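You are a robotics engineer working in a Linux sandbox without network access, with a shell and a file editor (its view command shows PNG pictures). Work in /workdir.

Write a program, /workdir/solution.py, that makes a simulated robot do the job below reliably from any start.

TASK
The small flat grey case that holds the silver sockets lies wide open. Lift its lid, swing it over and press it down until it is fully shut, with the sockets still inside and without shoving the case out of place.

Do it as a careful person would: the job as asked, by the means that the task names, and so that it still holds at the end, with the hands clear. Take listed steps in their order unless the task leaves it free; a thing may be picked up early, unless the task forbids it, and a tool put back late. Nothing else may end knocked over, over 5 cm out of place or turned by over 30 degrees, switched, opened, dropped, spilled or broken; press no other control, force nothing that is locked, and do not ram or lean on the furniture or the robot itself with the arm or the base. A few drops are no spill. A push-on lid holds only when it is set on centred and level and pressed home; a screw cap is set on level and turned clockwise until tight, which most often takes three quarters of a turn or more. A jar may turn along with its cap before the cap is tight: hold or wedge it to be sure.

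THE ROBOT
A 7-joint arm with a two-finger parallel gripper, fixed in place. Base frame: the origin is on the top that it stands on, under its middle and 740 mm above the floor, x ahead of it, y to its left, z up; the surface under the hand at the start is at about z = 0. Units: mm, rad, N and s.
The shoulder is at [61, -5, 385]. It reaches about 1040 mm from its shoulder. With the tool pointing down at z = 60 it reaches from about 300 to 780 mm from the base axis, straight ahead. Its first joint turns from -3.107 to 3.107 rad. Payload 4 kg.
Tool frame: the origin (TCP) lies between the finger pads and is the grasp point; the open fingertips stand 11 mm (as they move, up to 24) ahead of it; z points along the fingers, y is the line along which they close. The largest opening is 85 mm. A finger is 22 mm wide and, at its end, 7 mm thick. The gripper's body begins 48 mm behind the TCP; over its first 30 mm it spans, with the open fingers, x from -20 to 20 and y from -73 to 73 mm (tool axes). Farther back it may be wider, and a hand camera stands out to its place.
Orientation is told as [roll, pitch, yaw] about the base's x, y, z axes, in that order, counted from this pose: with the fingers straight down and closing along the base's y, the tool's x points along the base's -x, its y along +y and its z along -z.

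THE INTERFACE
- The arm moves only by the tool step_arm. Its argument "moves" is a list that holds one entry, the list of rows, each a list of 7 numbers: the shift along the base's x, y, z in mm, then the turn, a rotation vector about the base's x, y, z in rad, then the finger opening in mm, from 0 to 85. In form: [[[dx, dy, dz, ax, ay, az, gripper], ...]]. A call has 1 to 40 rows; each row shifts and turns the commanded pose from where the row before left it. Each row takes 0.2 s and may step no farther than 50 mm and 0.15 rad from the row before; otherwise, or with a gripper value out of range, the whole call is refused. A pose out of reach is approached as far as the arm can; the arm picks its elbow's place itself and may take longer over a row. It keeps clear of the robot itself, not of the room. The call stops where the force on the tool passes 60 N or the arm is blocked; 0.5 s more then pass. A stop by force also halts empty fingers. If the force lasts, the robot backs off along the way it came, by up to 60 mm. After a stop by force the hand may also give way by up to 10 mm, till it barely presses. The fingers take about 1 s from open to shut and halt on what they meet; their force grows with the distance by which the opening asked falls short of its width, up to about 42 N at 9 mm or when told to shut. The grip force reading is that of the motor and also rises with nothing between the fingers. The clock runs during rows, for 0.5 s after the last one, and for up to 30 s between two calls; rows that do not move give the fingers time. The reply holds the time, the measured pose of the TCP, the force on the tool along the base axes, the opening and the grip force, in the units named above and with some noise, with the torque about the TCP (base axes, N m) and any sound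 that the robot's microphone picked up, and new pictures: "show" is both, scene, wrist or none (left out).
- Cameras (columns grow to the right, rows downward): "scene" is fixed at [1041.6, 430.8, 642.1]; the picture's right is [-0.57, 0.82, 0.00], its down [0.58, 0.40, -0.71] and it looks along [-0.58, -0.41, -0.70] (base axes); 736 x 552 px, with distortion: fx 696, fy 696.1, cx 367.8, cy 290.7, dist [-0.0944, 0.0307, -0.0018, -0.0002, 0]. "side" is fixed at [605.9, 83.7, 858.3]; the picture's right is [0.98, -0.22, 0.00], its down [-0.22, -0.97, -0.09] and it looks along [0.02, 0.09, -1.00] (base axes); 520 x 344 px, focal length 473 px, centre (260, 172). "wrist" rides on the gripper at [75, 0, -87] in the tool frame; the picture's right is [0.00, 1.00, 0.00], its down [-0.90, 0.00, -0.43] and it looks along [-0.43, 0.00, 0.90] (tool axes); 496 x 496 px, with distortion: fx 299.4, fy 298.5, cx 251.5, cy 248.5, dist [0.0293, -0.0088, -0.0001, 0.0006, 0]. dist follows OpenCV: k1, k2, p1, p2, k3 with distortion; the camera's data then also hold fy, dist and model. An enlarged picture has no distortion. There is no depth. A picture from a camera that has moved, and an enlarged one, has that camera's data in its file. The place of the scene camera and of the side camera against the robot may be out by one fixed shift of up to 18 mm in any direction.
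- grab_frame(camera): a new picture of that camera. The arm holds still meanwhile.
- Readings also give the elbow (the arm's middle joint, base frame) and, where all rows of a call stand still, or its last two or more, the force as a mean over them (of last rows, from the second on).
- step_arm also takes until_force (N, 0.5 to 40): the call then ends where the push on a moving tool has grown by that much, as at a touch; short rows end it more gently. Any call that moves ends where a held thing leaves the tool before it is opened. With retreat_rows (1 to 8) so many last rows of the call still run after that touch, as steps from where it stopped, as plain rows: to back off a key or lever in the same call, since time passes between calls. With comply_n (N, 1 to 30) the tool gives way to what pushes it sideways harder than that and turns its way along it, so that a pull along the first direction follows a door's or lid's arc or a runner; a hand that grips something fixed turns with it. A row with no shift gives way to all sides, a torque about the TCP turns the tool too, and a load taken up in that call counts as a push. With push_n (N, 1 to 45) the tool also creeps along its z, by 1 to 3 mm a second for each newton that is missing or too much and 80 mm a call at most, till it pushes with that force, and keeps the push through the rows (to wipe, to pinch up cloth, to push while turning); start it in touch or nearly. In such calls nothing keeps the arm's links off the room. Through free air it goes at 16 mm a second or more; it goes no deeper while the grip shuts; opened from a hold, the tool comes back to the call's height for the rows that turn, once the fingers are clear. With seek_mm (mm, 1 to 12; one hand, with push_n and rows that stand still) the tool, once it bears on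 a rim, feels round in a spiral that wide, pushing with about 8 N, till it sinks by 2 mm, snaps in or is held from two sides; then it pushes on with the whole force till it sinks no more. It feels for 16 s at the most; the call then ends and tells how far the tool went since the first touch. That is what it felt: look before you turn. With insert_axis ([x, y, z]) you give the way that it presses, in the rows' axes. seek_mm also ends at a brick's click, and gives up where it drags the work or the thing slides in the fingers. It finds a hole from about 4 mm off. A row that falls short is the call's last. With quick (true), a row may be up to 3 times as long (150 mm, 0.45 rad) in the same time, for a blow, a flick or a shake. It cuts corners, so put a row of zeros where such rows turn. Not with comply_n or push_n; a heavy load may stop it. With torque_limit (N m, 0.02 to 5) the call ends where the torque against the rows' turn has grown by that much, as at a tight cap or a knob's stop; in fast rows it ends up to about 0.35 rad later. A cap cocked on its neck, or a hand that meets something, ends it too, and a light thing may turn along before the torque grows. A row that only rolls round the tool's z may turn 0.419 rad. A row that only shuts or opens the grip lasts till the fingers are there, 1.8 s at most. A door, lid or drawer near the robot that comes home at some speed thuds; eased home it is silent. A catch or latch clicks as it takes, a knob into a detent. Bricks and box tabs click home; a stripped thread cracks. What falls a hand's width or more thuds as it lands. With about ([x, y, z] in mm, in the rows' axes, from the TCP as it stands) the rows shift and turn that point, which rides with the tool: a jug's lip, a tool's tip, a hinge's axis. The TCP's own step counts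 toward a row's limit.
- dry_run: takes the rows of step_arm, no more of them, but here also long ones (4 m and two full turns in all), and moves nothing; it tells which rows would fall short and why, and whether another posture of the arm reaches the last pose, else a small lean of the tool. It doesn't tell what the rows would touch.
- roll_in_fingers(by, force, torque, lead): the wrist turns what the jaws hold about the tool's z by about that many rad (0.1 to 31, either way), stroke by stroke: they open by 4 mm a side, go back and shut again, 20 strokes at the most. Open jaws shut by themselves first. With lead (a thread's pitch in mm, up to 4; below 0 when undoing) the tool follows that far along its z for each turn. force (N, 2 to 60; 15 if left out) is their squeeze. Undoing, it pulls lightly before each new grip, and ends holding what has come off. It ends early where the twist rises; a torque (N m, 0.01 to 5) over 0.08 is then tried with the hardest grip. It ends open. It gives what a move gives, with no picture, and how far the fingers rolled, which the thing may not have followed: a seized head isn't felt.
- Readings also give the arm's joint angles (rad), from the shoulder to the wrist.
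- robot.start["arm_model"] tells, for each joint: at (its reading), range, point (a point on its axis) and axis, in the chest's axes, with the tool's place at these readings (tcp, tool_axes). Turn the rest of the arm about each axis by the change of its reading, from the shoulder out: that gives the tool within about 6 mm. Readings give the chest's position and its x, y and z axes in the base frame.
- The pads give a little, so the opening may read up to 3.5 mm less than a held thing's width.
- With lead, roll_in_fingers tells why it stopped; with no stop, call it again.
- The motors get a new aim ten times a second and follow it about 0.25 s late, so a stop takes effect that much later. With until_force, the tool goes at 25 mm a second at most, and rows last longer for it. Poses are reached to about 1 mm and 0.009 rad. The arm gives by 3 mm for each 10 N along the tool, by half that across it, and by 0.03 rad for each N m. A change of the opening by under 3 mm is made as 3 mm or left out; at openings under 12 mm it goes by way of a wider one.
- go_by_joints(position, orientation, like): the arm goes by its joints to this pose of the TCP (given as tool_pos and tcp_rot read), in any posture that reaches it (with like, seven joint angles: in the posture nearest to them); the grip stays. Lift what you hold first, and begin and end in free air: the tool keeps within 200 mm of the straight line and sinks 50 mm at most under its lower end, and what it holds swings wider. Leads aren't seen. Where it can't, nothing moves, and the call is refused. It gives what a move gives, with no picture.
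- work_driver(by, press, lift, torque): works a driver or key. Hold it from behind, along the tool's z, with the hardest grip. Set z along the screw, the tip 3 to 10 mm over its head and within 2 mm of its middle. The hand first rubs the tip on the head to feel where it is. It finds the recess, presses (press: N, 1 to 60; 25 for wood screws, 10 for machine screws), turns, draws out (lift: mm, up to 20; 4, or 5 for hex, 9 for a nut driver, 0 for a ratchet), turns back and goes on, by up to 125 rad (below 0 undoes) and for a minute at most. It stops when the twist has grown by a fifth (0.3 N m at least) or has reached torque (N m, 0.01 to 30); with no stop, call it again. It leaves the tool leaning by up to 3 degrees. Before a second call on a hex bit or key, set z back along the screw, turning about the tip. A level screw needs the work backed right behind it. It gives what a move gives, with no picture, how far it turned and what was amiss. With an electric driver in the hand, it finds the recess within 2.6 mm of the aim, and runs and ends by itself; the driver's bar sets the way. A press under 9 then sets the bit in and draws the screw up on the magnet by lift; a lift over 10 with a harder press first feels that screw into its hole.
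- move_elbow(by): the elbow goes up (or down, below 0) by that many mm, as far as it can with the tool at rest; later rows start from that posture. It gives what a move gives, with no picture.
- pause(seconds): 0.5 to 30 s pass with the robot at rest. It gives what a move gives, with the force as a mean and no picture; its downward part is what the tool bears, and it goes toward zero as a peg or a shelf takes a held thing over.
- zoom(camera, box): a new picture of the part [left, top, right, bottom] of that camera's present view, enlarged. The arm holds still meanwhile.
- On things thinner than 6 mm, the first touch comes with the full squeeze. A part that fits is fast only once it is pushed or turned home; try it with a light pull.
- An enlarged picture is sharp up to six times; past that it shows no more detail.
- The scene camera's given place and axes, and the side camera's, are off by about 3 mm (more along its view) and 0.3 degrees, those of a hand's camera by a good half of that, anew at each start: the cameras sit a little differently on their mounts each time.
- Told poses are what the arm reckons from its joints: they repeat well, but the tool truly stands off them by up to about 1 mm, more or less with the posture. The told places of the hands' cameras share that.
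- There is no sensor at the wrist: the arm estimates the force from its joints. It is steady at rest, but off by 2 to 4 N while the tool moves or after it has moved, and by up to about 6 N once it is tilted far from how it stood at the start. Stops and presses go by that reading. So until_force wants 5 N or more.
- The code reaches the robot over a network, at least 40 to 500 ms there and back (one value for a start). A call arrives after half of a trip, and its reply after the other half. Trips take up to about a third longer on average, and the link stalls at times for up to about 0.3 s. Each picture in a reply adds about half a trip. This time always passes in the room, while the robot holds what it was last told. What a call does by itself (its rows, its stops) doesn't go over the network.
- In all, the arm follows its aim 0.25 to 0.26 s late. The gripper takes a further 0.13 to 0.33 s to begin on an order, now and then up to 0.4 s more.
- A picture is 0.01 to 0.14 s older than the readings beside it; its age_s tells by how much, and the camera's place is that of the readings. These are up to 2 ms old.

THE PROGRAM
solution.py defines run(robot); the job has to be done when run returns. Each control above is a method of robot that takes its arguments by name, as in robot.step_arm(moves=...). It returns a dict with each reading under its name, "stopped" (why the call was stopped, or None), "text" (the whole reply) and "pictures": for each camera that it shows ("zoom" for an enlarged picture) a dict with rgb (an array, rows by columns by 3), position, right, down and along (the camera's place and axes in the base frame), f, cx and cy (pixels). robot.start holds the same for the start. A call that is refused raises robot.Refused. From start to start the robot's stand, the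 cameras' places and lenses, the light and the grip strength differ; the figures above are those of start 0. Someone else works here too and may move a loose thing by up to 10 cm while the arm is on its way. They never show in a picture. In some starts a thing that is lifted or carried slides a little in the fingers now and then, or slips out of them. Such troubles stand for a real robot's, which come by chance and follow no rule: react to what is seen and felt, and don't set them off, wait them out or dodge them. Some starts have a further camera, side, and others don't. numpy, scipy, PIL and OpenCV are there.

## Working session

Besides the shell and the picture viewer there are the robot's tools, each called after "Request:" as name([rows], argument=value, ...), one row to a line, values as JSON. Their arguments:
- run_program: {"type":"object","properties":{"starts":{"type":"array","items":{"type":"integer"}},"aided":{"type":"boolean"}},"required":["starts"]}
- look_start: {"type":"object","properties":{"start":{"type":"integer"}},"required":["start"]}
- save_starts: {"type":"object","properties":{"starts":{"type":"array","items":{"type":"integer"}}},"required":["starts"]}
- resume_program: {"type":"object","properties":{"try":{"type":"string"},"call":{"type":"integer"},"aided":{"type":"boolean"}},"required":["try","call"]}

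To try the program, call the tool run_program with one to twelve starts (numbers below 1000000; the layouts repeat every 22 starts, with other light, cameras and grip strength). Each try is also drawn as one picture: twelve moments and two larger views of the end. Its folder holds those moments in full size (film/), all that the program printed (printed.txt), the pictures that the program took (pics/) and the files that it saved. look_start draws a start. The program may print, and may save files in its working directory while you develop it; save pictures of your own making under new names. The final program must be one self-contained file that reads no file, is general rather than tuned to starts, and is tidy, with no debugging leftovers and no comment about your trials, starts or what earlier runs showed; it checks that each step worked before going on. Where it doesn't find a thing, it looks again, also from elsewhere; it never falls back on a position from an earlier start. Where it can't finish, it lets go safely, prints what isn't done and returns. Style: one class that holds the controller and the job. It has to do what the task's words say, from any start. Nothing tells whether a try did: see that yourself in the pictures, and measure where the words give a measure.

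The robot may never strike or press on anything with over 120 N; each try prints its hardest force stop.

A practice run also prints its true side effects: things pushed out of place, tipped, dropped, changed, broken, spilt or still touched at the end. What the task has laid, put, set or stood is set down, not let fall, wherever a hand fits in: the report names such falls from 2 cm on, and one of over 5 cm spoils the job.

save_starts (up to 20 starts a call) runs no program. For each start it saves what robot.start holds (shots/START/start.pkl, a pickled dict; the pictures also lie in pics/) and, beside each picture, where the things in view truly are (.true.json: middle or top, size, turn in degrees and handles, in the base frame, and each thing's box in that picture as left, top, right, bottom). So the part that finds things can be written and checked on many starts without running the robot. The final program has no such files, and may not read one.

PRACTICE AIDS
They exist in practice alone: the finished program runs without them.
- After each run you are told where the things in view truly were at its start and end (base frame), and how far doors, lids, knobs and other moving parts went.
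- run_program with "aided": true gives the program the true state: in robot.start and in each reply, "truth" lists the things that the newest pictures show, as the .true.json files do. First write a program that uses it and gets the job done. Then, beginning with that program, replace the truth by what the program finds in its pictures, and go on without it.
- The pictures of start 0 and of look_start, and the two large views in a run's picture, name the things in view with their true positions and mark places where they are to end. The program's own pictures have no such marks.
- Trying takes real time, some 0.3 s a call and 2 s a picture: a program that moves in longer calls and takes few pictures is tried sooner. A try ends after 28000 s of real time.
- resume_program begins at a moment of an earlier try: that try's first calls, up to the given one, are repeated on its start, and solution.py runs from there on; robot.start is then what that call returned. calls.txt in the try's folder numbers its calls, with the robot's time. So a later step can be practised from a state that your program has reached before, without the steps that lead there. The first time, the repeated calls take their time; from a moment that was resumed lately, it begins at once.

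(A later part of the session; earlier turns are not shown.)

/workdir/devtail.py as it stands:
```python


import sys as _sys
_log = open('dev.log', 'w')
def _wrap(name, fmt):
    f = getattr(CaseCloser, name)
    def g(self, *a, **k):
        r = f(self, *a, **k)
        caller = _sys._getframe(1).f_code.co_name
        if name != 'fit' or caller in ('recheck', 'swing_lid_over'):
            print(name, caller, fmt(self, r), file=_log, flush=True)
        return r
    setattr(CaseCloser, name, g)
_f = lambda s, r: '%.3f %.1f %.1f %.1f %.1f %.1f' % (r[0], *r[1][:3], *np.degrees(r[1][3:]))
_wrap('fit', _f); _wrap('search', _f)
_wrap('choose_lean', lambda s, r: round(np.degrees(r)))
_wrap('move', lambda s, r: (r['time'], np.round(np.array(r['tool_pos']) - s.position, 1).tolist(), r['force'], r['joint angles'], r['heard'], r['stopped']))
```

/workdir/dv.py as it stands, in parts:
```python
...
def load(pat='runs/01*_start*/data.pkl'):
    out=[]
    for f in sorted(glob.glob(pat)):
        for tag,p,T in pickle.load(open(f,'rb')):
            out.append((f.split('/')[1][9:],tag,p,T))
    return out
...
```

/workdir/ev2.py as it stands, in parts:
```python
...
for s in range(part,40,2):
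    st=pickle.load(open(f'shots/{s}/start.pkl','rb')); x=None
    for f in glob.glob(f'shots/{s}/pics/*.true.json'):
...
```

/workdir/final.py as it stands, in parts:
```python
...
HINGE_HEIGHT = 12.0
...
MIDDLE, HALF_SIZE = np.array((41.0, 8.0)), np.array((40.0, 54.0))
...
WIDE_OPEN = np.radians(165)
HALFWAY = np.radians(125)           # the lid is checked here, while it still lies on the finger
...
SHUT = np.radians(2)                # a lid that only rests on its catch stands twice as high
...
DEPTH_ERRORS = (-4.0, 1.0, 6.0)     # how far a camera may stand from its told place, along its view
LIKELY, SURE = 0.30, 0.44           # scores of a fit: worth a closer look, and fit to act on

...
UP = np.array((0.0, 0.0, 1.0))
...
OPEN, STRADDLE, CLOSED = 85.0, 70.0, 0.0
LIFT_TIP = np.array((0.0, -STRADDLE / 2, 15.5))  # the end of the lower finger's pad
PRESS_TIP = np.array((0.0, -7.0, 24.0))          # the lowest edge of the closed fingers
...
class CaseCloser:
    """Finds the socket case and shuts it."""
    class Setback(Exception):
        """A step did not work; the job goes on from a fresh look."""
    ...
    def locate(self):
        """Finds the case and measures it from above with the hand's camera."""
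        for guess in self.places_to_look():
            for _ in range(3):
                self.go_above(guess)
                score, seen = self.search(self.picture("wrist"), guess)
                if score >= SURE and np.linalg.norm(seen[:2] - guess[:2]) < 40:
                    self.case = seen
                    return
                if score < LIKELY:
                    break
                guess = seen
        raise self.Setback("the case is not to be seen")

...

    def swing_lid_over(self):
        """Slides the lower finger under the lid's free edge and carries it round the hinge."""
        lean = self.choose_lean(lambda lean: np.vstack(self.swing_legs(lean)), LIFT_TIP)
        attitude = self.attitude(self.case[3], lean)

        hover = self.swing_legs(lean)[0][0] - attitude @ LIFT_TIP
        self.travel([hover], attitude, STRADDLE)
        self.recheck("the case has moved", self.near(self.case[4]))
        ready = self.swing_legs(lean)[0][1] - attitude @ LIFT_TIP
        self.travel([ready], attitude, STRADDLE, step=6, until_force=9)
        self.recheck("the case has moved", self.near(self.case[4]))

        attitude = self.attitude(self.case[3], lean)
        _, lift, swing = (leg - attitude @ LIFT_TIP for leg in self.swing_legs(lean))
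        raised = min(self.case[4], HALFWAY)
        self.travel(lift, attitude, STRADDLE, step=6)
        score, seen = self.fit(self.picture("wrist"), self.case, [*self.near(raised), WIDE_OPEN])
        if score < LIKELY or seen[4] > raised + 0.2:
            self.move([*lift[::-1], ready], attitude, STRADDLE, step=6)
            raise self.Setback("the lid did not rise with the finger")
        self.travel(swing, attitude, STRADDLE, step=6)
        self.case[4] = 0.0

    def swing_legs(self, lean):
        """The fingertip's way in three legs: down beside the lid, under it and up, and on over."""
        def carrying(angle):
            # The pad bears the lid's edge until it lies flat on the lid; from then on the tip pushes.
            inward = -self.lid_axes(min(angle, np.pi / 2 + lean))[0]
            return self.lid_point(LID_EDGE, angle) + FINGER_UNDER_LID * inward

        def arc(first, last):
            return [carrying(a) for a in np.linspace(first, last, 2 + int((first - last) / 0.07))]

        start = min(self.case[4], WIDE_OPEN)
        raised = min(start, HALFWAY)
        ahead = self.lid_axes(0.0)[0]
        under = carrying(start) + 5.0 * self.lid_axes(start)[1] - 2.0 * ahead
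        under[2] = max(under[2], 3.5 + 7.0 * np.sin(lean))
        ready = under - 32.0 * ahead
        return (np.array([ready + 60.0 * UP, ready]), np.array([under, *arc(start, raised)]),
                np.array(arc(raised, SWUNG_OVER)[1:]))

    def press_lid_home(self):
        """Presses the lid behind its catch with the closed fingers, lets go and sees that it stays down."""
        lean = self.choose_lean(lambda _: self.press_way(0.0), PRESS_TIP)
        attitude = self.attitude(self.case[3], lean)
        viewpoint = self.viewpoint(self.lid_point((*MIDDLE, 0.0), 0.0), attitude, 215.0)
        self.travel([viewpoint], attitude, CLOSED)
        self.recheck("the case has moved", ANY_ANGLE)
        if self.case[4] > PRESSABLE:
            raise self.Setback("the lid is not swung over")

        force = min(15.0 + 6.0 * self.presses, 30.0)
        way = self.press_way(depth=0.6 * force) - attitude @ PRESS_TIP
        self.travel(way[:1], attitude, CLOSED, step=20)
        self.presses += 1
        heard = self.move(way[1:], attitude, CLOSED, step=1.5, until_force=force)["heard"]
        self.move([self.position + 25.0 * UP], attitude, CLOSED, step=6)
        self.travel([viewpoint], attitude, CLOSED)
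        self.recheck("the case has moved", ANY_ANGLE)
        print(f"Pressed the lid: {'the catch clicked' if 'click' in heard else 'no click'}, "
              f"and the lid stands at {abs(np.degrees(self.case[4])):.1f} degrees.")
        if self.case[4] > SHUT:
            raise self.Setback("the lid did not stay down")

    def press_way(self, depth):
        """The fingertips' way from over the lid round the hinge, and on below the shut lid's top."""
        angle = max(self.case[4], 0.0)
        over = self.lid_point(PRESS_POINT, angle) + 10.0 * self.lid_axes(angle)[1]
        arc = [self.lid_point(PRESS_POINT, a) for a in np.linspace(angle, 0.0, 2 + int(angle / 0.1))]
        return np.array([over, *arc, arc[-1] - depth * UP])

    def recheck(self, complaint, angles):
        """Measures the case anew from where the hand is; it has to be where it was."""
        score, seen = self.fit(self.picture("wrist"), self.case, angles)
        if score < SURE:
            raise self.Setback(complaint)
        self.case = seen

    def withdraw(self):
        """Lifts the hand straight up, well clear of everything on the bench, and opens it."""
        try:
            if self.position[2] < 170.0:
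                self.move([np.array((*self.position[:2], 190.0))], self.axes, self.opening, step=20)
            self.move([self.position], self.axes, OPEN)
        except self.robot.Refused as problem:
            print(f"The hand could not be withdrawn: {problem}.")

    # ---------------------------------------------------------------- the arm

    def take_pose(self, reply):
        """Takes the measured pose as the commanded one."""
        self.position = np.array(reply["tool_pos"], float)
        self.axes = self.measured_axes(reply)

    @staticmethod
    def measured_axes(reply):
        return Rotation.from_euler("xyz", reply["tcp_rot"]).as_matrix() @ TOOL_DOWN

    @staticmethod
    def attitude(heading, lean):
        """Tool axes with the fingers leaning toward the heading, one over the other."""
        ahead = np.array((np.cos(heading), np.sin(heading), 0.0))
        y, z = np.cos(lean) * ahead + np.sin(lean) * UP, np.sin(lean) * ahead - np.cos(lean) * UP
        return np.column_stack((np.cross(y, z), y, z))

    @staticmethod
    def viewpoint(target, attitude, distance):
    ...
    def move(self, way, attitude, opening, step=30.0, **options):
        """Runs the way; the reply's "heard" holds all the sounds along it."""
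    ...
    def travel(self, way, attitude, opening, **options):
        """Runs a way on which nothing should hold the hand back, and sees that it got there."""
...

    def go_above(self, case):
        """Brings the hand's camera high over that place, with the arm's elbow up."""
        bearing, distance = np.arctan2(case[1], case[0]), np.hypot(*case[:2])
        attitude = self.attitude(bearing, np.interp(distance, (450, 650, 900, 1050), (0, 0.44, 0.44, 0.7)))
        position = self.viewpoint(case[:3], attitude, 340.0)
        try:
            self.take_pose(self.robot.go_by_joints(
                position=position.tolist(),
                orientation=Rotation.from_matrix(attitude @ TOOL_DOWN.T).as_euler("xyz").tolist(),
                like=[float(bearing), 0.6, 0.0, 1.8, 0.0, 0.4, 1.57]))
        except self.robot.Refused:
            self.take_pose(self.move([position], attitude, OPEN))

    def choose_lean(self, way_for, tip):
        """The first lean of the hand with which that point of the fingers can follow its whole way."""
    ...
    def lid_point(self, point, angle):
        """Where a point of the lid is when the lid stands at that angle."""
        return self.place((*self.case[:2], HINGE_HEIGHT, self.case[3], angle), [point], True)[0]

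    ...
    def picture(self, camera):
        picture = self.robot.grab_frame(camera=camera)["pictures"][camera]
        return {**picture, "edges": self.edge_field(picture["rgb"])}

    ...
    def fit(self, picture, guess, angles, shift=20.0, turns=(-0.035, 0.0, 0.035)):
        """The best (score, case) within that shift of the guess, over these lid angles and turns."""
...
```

```bash
cd /workdir && python3 - <<'EOF'
s = open('final.py').read()
def rep(a, b):
    global s
    assert s.count(a) == 1, a
    s = s.replace(a, b)
def span(a, b, new):
    global s
    i=s.index(a); j=s.index(b); assert i<j
    s=s[:i]+new+s[j:]
rep("LIKELY, SURE = 0.30, 0.44 ","LIKELY, SURE = 0.30, 0.46 ")
rep('''            for _ in range(3):
                self.go_above(guess)
''','''            for distance in (340.0, 250.0, 250.0):
                self.go_above(guess, distance)
''')
rep('''    def go_above(self, case):
        """Brings the hand's camera high over that place, with the arm's elbow up."""
        bearing, distance = np.arctan2(case[1], case[0]), np.hypot(*case[:2])
        attitude = self.attitude(bearing, np.interp(distance, (450, 650, 900, 1050), (0, 0.44, 0.44, 0.7)))
        position = self.viewpoint(case[:3], attitude, 340.0)
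''','''    def go_above(self, case, distance):
        """Brings the hand's camera over that place, with the arm's elbow up."""
        bearing, reach = np.arctan2(case[1], case[0]), np.hypot(*case[:2])
        attitude = self.attitude(bearing, np.interp(reach, (450, 650, 900, 1050), (0, 0.44, 0.44, 0.7)))
        position = self.viewpoint(np.r_[case[:2], HINGE_HEIGHT], attitude, distance)
''')
span('    def swing_lid_over(self', '    def swing_legs(self', '''    def swing_lid_over(self):
        """Slides the lower finger under the lid's free edge and carries it round the hinge."""
        lean = self.choose_lean(lambda lean: np.vstack(self.swing_legs(lean)), LIFT_TIP)
        for stage, options in enumerate(({}, {"step": 6, "until_force": 9})):
            attitude = self.attitude(self.case[3], lean)
            waiting = self.swing_legs(lean)[0][stage] - attitude @ LIFT_TIP
            self.travel([waiting], attitude, STRADDLE, **options)
            if not self.measure(self.case[4]):
                raise self.Setback("the case is not where it was")

        attitude = self.attitude(self.case[3], lean)
        _, lift, swing = (leg - attitude @ LIFT_TIP for leg in self.swing_legs(lean))
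        raised = min(self.case[4], HALFWAY)
        self.lid_touched = True
        self.travel(lift, attitude, STRADDLE, step=6)
        if not self.measure(raised, WIDE_OPEN) or self.case[4] > raised + 0.2:
            self.move([*lift[::-1], waiting], attitude, STRADDLE, step=6)
            raise self.Setback("the lid did not rise with the finger")
        self.travel(swing, attitude, STRADDLE, step=6)
        self.case[4] = SHUT

''')
span('    def press_lid_home(self', '    def press_way(self', '''    def press_lid_home(self):
        """Presses the lid behind its catch with the closed fingers, lets go and sees that it stays down."""
        lean = self.choose_lean(lambda _: self.press_way(0.0), PRESS_TIP)
        attitude = self.attitude(self.case[3], lean)
        viewpoint = self.viewpoint(self.lid_point((*MIDDLE, 0.0), 0.0), attitude, 215.0)
        self.travel([viewpoint], attitude, CLOSED)
        if not self.measure(self.case[4]):
            raise self.Setback("the lid is not seen lying over the tray")

        force = min(15.0 + 6.0 * self.presses, 30.0)
        way = self.press_way(depth=0.6 * force) - attitude @ PRESS_TIP
        self.travel(way[:1], attitude, CLOSED, step=20)
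        self.presses += 1
        heard = self.move(way[1:], attitude, CLOSED, step=1.5, until_force=force)["heard"]
        self.move([self.position + 25.0 * UP], attitude, CLOSED, step=6)
        self.travel([viewpoint], attitude, CLOSED)
        if not self.measure(SHUT) or self.case[4] > SHUT:
            raise self.Setback("the lid is not seen to stay down")
        print(f"The lid stays down, at {abs(np.degrees(self.case[4])):.1f} degrees; "
              f"{'the catch clicked' if 'click' in heard else 'no click was heard'}.")

''')
span('    def recheck(self', '    def withdraw(self', '''    def measure(self, angle, *other_angles):
        """Measures the case anew from where the hand is; tells whether it is about where and as expected."""
        angles = [*(angle + np.radians((-6, -3, 0, 3, 6))), *other_angles]
        score, seen = self.fit(self.picture("wrist"), self.case, angles)
        if score >= SURE:
            self.case = seen
        return score >= SURE

''')
rep('''    @staticmethod
    def near(angle):
        return angle + np.radians((-6, -3, 0, 3, 6))

''','')
open('final.py','w').write(s)
EOF
sed -i "s/caller in ('recheck', 'swing_lid_over')/caller == 'measure'/" devtail.py; cat final.py devtail.py > solution.py; python3 -c "import final"
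```

```text
(no output)
```

Request:
run_program(starts=[17,32,33,34,35,36])

```text
start 17: the program ran to its end; ended at 59 s after 23 calls; force stops 0; side effects: none; picture: runs/011_start17/film.png
truly, at the start (base frame, mm): socket case lid middle [666.0, 159.0, 12.0], turned to 165.0 degrees (shut 0.0, open 165.0); socket case catch middle [627.0, 150.0, 37.0], turned to -0.0 degrees (shut 0.0, open 25.0); 8 mm socket middle [733.0, 130.0, 11.0], turned -90.0 degrees; 11 mm socket middle [733.0, 154.0, 11.0], turned -90.0 degrees; 10 mm socket middle [764.0, 130.0, 11.0], turned 90.0 degrees; 13 mm socket middle [733.0, 178.0, 11.0], turned -90.0 degrees; 12 mm socket middle [764.0, 154.0, 11.0], turned 90.0 degrees; socket case middle [750.0, 170.0, 6.0], turned 90.0 degrees; 14 mm socket middle [764.0, 178.0, 12.0], turned 90.0 degrees
truly, at the end (base frame, mm): socket case lid middle [749.0, 159.0, 22.0], turned to -0.0 degrees (shut 0.0, open 165.0); 8 mm socket middle [735.0, 130.0, 11.0], turned -90.0 degrees; 11 mm socket middle [735.0, 154.0, 11.0], turned -90.0 degrees; 13 mm socket middle [735.0, 180.0, 12.0], turned -90.0 degrees; 10 mm socket middle [766.0, 130.0, 11.0], turned 90.0 degrees; 12 mm socket middle [766.0, 154.0, 11.0], turned 90.0 degrees; socket case middle [751.0, 170.0, 6.0], turned 90.0 degrees; 14 mm socket middle [766.0, 181.0, 12.0], turned 90.0 degrees; socket case catch middle [793.0, 150.0, 9.0], turned to -0.0 degrees (shut 0.0, open 25.0); 3 mm hex key middle [809.0, 267.0, 17.0], turned 16.0 degrees; 2.5 mm hex key middle [815.0, 267.0, 17.0], turned 16.0 degrees; 2.2 mm hex key middle [819.0, 267.0, 17.0], turned 16.0 degrees; 6 mm hex key middle [800.0, 278.0, 12.0], turned 16.0 degrees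; 2 mm hex key middle [822.0, 267.0, 17.0], turned 16.0 degrees; 5 mm hex key middle [809.0, 278.0, 12.0], turned 16.0 degrees; 1.5 mm hex key middle [826.0, 268.0, 17.0], turned 16.0 degrees
truly, parts that move: socket case lid turns from 0 (shut) to 165 (open) degrees: 165 at the start, -0 to 165 on the way, -0 at the end; socket case catch turns from 0 (shut) to 25 (open) degrees: -0 at the start, -0 to -0 on the way, -0 at the end
The lid stays down, at 0.0 degrees; the catch clicked.
Done: the socket case is shut and the hand is clear.

start 32: the program ran to its end; ended at 51 s after 23 calls; force stops 0; side effects: none; picture: runs/011_start32/film.png
truly, at the start (base frame, mm): socket case lid middle [616.0, 159.0, 12.0], turned to 165.0 degrees (shut 0.0, open 165.0); multimeter dial middle [290.0, 286.0, 39.0], turned to -60.0 degrees (shut -60.0, open 60.0); multimeter middle [290.0, 300.0, 17.0], turned 0.0 degrees; 10 A cartridge fuse middle [380.0, 430.0, 5.0], turned 22.0 degrees; 16 A cartridge fuse middle [370.0, 490.0, 5.0], turned -9.0 degrees; nine-volt battery middle [150.0, 300.0, 24.0], turned 14.0 degrees; old nail middle [116.0, 409.0, 34.0], turned -5.0 degrees; nine-volt battery middle [100.0, 310.0, 24.0], turned -21.0 degrees; junction box cover middle [210.0, 620.0, 41.0], turned 9.0 degrees; old nail middle [63.0, 433.0, 34.0], turned -5.0 degrees; junction box middle [210.0, 620.0, 20.0], turned 9.0 degrees; socket case catch middle [577.0, 150.0, 37.0], turned to -0.0 degrees (shut 0.0, open 25.0); pine batten middle [0.0, 430.0, 15.0], turned -5.0 degrees; cross-head screw middle [-50.0, 434.0, 29.0], turned -5.0 degrees
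truly, at the end (base frame, mm): socket case lid middle [700.0, 159.0, 22.0], turned to -0.0 degrees (shut 0.0, open 165.0); 8 mm socket middle [685.0, 131.0, 11.0], turned -90.0 degrees; 11 mm socket middle [685.0, 155.0, 11.0], turned -90.0 degrees; 13 mm socket middle [685.0, 180.0, 12.0], turned -90.0 degrees; 10 mm socket middle [716.0, 130.0, 11.0], turned 90.0 degrees; 12 mm socket middle [716.0, 154.0, 11.0], turned 90.0 degrees; socket case middle [702.0, 170.0, 6.0], turned 90.0 degrees; 14 mm socket middle [716.0, 179.0, 12.0], turned 90.0 degrees; socket case catch middle [744.0, 150.0, 9.0], turned to -0.0 degrees (shut 0.0, open 25.0); 3 mm hex key middle [759.0, 267.0, 17.0], turned 16.0 degrees; 2.5 mm hex key middle [765.0, 267.0, 17.0], turned 16.0 degrees; 2.2 mm hex key middle [769.0, 267.0, 17.0], turned 16.0 degrees; 6 mm hex key middle [750.0, 278.0, 12.0], turned 16.0 degrees; 2 mm hex key middle [772.0, 267.0, 17.0], turned 16.0 degrees; 5 mm hex key middle [759.0, 278.0, 12.0], turned 16.0 degrees; 1.5 mm hex key middle [776.0, 268.0, 17.0], turned 16.0 degrees
truly, parts that move: socket case lid turns from 0 (shut) to 165 (open) degrees: 165 at the start, -0 to 165 on the way, -0 at the end; multimeter dial turns from -60 (shut) to 60 (open) degrees: -60 at the start, -60 to -60 on the way, -60 at the end; socket case catch turns from 0 (shut) to 25 (open) degrees: -0 at the start, -0 to -0 on the way, -0 at the end
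The lid stays down, at 0.4 degrees; the catch clicked.
Done: the socket case is shut and the hand is clear.

start 33: the program ran to its end; ended at 50 s after 23 calls; force stops 0; side effects: none; picture: runs/011_start33/film.png
truly, at the start (base frame, mm): socket case lid middle [666.0, 159.0, 12.0], turned to 165.0 degrees (shut 0.0, open 165.0); multimeter dial middle [340.0, 286.0, 39.0], turned to -60.0 degrees (shut -60.0, open 60.0); multimeter middle [340.0, 300.0, 17.0], turned 0.0 degrees; nine-volt battery middle [200.0, 300.0, 24.0], turned 14.0 degrees; 10 A cartridge fuse middle [430.0, 430.0, 5.0], turned 22.0 degrees; nine-volt battery middle [150.0, 310.0, 24.0], turned -21.0 degrees; old nail middle [166.0, 409.0, 34.0], turned -5.0 degrees; 16 A cartridge fuse middle [420.0, 490.0, 5.0], turned -9.0 degrees; old nail middle [113.0, 433.0, 34.0], turned -5.0 degrees; socket case catch middle [627.0, 150.0, 37.0], turned to -0.0 degrees (shut 0.0, open 25.0); junction box cover middle [260.0, 620.0, 41.0], turned 9.0 degrees; pine batten middle [50.0, 430.0, 15.0], turned -5.0 degrees; junction box middle [260.0, 620.0, 20.0], turned 9.0 degrees
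truly, at the end (base frame, mm): socket case lid middle [750.0, 159.0, 22.0], turned to -0.0 degrees (shut 0.0, open 165.0); 8 mm socket middle [735.0, 130.0, 11.0], turned -90.0 degrees; 11 mm socket middle [736.0, 154.0, 11.0], turned -90.0 degrees; 13 mm socket middle [736.0, 180.0, 12.0], turned -90.0 degrees; 10 mm socket middle [766.0, 130.0, 11.0], turned 90.0 degrees; socket case middle [753.0, 170.0, 6.0], turned 90.0 degrees; 12 mm socket middle [767.0, 154.0, 11.0], turned 90.0 degrees; 14 mm socket middle [767.0, 178.0, 12.0], turned 90.0 degrees; socket case catch middle [794.0, 150.0, 9.0], turned to -0.0 degrees (shut 0.0, open 25.0); 3 mm hex key middle [809.0, 267.0, 17.0], turned 16.0 degrees; 2.5 mm hex key middle [815.0, 267.0, 17.0], turned 16.0 degrees; 6 mm hex key middle [800.0, 278.0, 12.0], turned 16.0 degrees; 2.2 mm hex key middle [819.0, 267.0, 17.0], turned 16.0 degrees; 2 mm hex key middle [822.0, 267.0, 17.0], turned 16.0 degrees; 5 mm hex key middle [809.0, 278.0, 12.0], turned 16.0 degrees; 1.5 mm hex key middle [826.0, 268.0, 17.0], turned 16.0 degrees
truly, parts that move: socket case lid turns from 0 (shut) to 165 (open) degrees: 165 at the start, -0 to 165 on the way, -0 at the end; multimeter dial turns from -60 (shut) to 60 (open) degrees: -60 at the start, -60 to -60 on the way, -60 at the end; socket case catch turns from 0 (shut) to 25 (open) degrees: -0 at the start, -0 to -0 on the way, -0 at the end
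The lid stays down, at 0.2 degrees; the catch clicked.
Done: the socket case is shut and the hand is clear.

start 34: the program ran to its end; ended at 50 s after 23 calls; force stops 0; side effects: none; picture: runs/011_start34/film.png
truly, at the start (base frame, mm): socket case lid middle [716.0, 159.0, 12.0], turned to 165.0 degrees (shut 0.0, open 165.0); multimeter dial middle [390.0, 286.0, 39.0], turned to -60.0 degrees (shut -60.0, open 60.0); multimeter middle [390.0, 300.0, 17.0], turned 0.0 degrees; nine-volt battery middle [250.0, 300.0, 24.0], turned 14.0 degrees; nine-volt battery middle [200.0, 310.0, 24.0], turned -21.0 degrees; old nail middle [216.0, 409.0, 34.0], turned -5.0 degrees; 10 A cartridge fuse middle [480.0, 430.0, 5.0], turned 22.0 degrees; socket case catch middle [677.0, 150.0, 37.0], turned to -0.0 degrees (shut 0.0, open 25.0); old nail middle [163.0, 433.0, 34.0], turned -5.0 degrees; 16 A cartridge fuse middle [470.0, 490.0, 5.0], turned -9.0 degrees; pine batten middle [100.0, 430.0, 15.0], turned -5.0 degrees
truly, at the end (base frame, mm): socket case lid middle [800.0, 159.0, 22.0], turned to -0.0 degrees (shut 0.0, open 165.0); 8 mm socket middle [786.0, 131.0, 11.0], turned -90.0 degrees; 11 mm socket middle [786.0, 155.0, 11.0], turned -90.0 degrees; 13 mm socket middle [786.0, 181.0, 12.0], turned -90.0 degrees; 10 mm socket middle [817.0, 131.0, 11.0], turned 90.0 degrees; 12 mm socket middle [817.0, 155.0, 11.0], turned 90.0 degrees; socket case middle [803.0, 171.0, 6.0], turned 90.0 degrees; 14 mm socket middle [817.0, 179.0, 12.0], turned 90.0 degrees; socket case catch middle [845.0, 150.0, 9.0], turned to -0.0 degrees (shut 0.0, open 25.0); 3 mm hex key middle [859.0, 267.0, 17.0], turned 16.0 degrees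; 2.5 mm hex key middle [865.0, 267.0, 17.0], turned 16.0 degrees; 2.2 mm hex key middle [869.0, 267.0, 17.0], turned 16.0 degrees; 6 mm hex key middle [850.0, 278.0, 12.0], turned 16.0 degrees; 2 mm hex key middle [872.0, 267.0, 17.0], turned 16.0 degrees; 5 mm hex key middle [859.0, 278.0, 12.0], turned 16.0 degrees; 1.5 mm hex key middle [876.0, 268.0, 17.0], turned 16.0 degrees
truly, parts that move: socket case lid turns from 0 (shut) to 165 (open) degrees: 165 at the start, -0 to 165 on the way, -0 at the end; multimeter dial turns from -60 (shut) to 60 (open) degrees: -60 at the start, -60 to -60 on the way, -60 at the end; socket case catch turns from 0 (shut) to 25 (open) degrees: -0 at the start, -0 to -0 on the way, -0 at the end
The lid stays down, at 0.1 degrees; the catch clicked.
Done: the socket case is shut and the hand is clear.

start 35: the program ran to its end; ended at 58 s after 23 calls; force stops 0; side effects: none; picture: runs/011_start35/film.png
truly, at the start (base frame, mm): socket case lid middle [616.0, 159.0, 12.0], turned to 165.0 degrees (shut 0.0, open 165.0)
truly, at the end (base frame, mm): socket case lid middle [699.0, 159.0, 22.0], turned to -0.0 degrees (shut 0.0, open 165.0); 8 mm socket middle [685.0, 130.0, 11.0], turned -90.0 degrees; 11 mm socket middle [685.0, 154.0, 11.0], turned -90.0 degrees; 13 mm socket middle [685.0, 180.0, 12.0], turned -90.0 degrees; 10 mm socket middle [716.0, 130.0, 11.0], turned 90.0 degrees; 12 mm socket middle [716.0, 154.0, 11.0], turned 90.0 degrees; socket case middle [702.0, 170.0, 6.0], turned 90.0 degrees; 14 mm socket middle [716.0, 178.0, 12.0], turned 90.0 degrees; socket case catch middle [744.0, 150.0, 9.0], turned to -0.0 degrees (shut 0.0, open 25.0); 3 mm hex key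 middle [759.0, 267.0, 17.0], turned 16.0 degrees; 2.5 mm hex key middle [765.0, 267.0, 17.0], turned 16.0 degrees; 2.2 mm hex key middle [769.0, 267.0, 17.0], turned 16.0 degrees; 6 mm hex key middle [750.0, 278.0, 12.0], turned 16.0 degrees; 2 mm hex key middle [772.0, 267.0, 17.0], turned 16.0 degrees; 5 mm hex key middle [759.0, 278.0, 12.0], turned 16.0 degrees; 1.5 mm hex key middle [776.0, 268.0, 17.0], turned 16.0 degrees
truly, parts that move: socket case lid turns from 0 (shut) to 165 (open) degrees: 165 at the start, -0 to 165 on the way, -0 at the end; socket case catch turns from 0 (shut) to 25 (open) degrees: -0 at the start, -0 to -0 on the way, -0 at the end
The lid stays down, at 0.3 degrees; the catch clicked.
Done: the socket case is shut and the hand is clear.

start 36: the program ran to its end; ended at 59 s after 23 calls; force stops 0; side effects: none; picture: runs/011_start36/film.png
truly, at the start (base frame, mm): socket case lid middle [666.0, 159.0, 12.0], turned to 165.0 degrees (shut 0.0, open 165.0); socket case catch middle [627.0, 150.0, 37.0], turned to -0.0 degrees (shut 0.0, open 25.0); 8 mm socket middle [733.0, 130.0, 11.0], turned -90.0 degrees; 11 mm socket middle [733.0, 154.0, 11.0], turned -90.0 degrees; 10 mm socket middle [764.0, 130.0, 11.0], turned 90.0 degrees; 13 mm socket middle [733.0, 178.0, 11.0], turned -90.0 degrees; 12 mm socket middle [764.0, 154.0, 11.0], turned 90.0 degrees; socket case middle [750.0, 170.0, 6.0], turned 90.0 degrees; 14 mm socket middle [764.0, 178.0, 12.0], turned 90.0 degrees; multimeter dial middle [340.0, 286.0, 39.0], turned to -60.0 degrees (shut -60.0, open 60.0); 3 mm hex key middle [809.0, 267.0, 17.0], turned 16.0 degrees; 2.5 mm hex key middle [815.0, 267.0, 17.0], turned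 16.0 degrees; 2.2 mm hex key middle [819.0, 267.0, 17.0], turned 16.0 degrees; 6 mm hex key middle [800.0, 278.0, 12.0], turned 16.0 degrees; 2 mm hex key middle [822.0, 267.0, 17.0], turned 16.0 degrees
truly, at the end (base frame, mm): socket case lid middle [750.0, 159.0, 22.0], turned to -0.0 degrees (shut 0.0, open 165.0); 8 mm socket middle [735.0, 131.0, 11.0], turned -90.0 degrees; 11 mm socket middle [735.0, 155.0, 11.0], turned -90.0 degrees; 13 mm socket middle [735.0, 181.0, 12.0], turned -90.0 degrees; 10 mm socket middle [766.0, 131.0, 11.0], turned 90.0 degrees; 12 mm socket middle [766.0, 155.0, 11.0], turned 90.0 degrees; socket case middle [752.0, 171.0, 6.0], turned 90.0 degrees; 14 mm socket middle [766.0, 179.0, 12.0], turned 90.0 degrees; socket case catch middle [794.0, 150.0, 9.0], turned to -0.0 degrees (shut 0.0, open 25.0); 3 mm hex key middle [809.0, 267.0, 17.0], turned 16.0 degrees; 2.5 mm hex key middle [815.0, 267.0, 17.0], turned 16.0 degrees; 6 mm hex key middle [800.0, 278.0, 12.0], turned 16.0 degrees; 2.2 mm hex key middle [819.0, 267.0, 17.0], turned 16.0 degrees; 2 mm hex key middle [822.0, 267.0, 17.0], turned 16.0 degrees; 5 mm hex key middle [809.0, 278.0, 12.0], turned 16.0 degrees; 1.5 mm hex key middle [826.0, 268.0, 17.0], turned 16.0 degrees
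truly, parts that move: socket case lid turns from 0 (shut) to 165 (open) degrees: 165 at the start, -0 to 165 on the way, -0 at the end; socket case catch turns from 0 (shut) to 25 (open) degrees: -0 at the start, -0 to -0 on the way, -0 at the end; multimeter dial turns from -60 (shut) to 60 (open) degrees: -60 at the start, -60 to -60 on the way, -60 at the end
The lid stays down, at 0.5 degrees; the catch clicked.
Done: the socket case is shut and the hand is clear.
```

```bash
cd /workdir && for d in runs/011*; do echo $d $(grep -E "^(fit|search locate)" $d/dev.log | awk '{printf "%s ", $3}') lean $(grep choose $d/dev.log | awk '{printf "%s ", $3}'); done; grep -h "move press" runs/011*/dev.log | grep click | cut -c1-75
cat > faults.py <<'EOF'


import pickle as _pk
_FAULTS = %s
def run(robot):
    key = None
    for s in _FAULTS:
        if np.array_equal(_FAULTS[s][0], np.round(robot.start['tool_pos'])): key = s
    fault = _FAULTS[key][1]; print('fault', fault)
    c = CaseCloser(robot); state = {'n': 0}
    if fault[0] == 'wrong':
        orig = c.locate
        def locate():
            orig(); state['n'] += 1
            if state['n'] == 1: c.case = c.case + fault[1]
        c.locate = locate
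    if fault[0] == 'blind':
        robot.start['pictures'].pop('scene'); robot.start['pictures'].pop('side', None)
        orig = c.search
        def search(p, g=None):
            r = orig(p, g); state['n'] += 1
            return (0.0, r[1]) if state['n'] <= fault[1] else r
        c.search = search
    if fault[0] == 'miss':
        orig = c.swing_legs
        def legs(lean):
            a, b, d = orig(lean)
            if not c.lid_touched: b = b - (30, 0, 0)
            return a, b, d
        c.swing_legs = legs
    if fault[0] == 'weak':
        orig = c.press_way
        c.press_way = lambda depth: orig(depth) + (0, 0, 16 if c.presses == 0 else 0)
    if fault[0] == 'upright':
        orig = c.swing_legs
        def legs(lean):
            a, b, d = orig(lean)
            if not c.lid_touched: d = np.vstack([d[:fault[1]], d[fault[1] - 1] + (-25, 0, 10), d[fault[1] - 1] + (-40, 0, 80)])
            return a, b, d
        c.swing_legs = legs
    if fault[0] == 'push':
        c.locate(); att = c.attitude(0, 0.3); o = att @ np.array((0, 0, 24.0))
        a = np.r_[c.case[:2] + fault[1], 6]; b = a + (*fault[2], 0)
        c.move([a + 110 * UP - o], att, CLOSED); c.move([a - o], att, CLOSED, step=15); c.move([b - o], att, CLOSED, step=5)
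        c.move([b + (a - b) * 0.06 - o, b + 150 * UP - o], att, CLOSED, step=15); c.move([c.position], att, OPEN)
    c.run()
EOF
cat > mkf.py <<'EOF'
import pickle,sys,numpy as np
F=eval(sys.argv[1])
T={s:(np.round(pickle.load(open(f'shots/{s}/start.pkl','rb'))['tool_pos']).tolist(),f) for s,f in F.items()}
assert len({tuple(v[0]) for v in T.values()})==len(T)
open('solution.py','w').write(open('final.py').read()+open('devtail.py').read()+open('faults.py').read()%repr(T))
EOF
python3 mkf.py "{1:('wrong',(60,-80,0,0,0)),2:('blind',3),3:('miss',),4:('weak',),5:('upright',8),7:('push',(102,5),(-110,0)),6:('push',(12,105),(0,-110)),8:('push',(55,-65),(0,55))}"
```

```text
runs/011_start17 0.562 0.605 0.579 0.545 0.491 0.554 lean 52 52
runs/011_start32 0.555 0.643 0.596 0.586 0.600 0.594 lean 52 52
runs/011_start33 0.547 0.631 0.574 0.547 0.606 0.599 lean 52 52
runs/011_start34 0.568 0.619 0.565 0.540 0.561 0.574 lean 52 52
runs/011_start35 0.563 0.622 0.581 0.612 0.598 0.583 lean 52 52
runs/011_start36 0.544 0.613 0.589 0.583 0.587 0.610 lean 52 52
move press_lid_home (51.1, [0.5, 0.3, 8.0], [-4.2, -1.4, 13.4], [0.539, 1.2
move press_lid_home (42.4, [0.0, 0.0, 0.0], [-2.2, 2.2, -2.1], [0.616, 1.21
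move press_lid_home (41.6, [0.0, 0.0, 0.0], [-2.6, -0.2, 4.1], [0.518, 1.22
move press_lid_home (41.4, [1.7, 1.6, 8.5], [-5.9, -4.4, 13.3], [0.459, 1.2
move press_lid_home (49.5, [0.3, -0.8, 8.1], [-7.1, -0.2, 14.4], [0.614, 1.
move press_lid_home (48.4, [3.5, 2.2, 9.4], [-4.7, 0.2, 15.1], [0.525, 1.22
```

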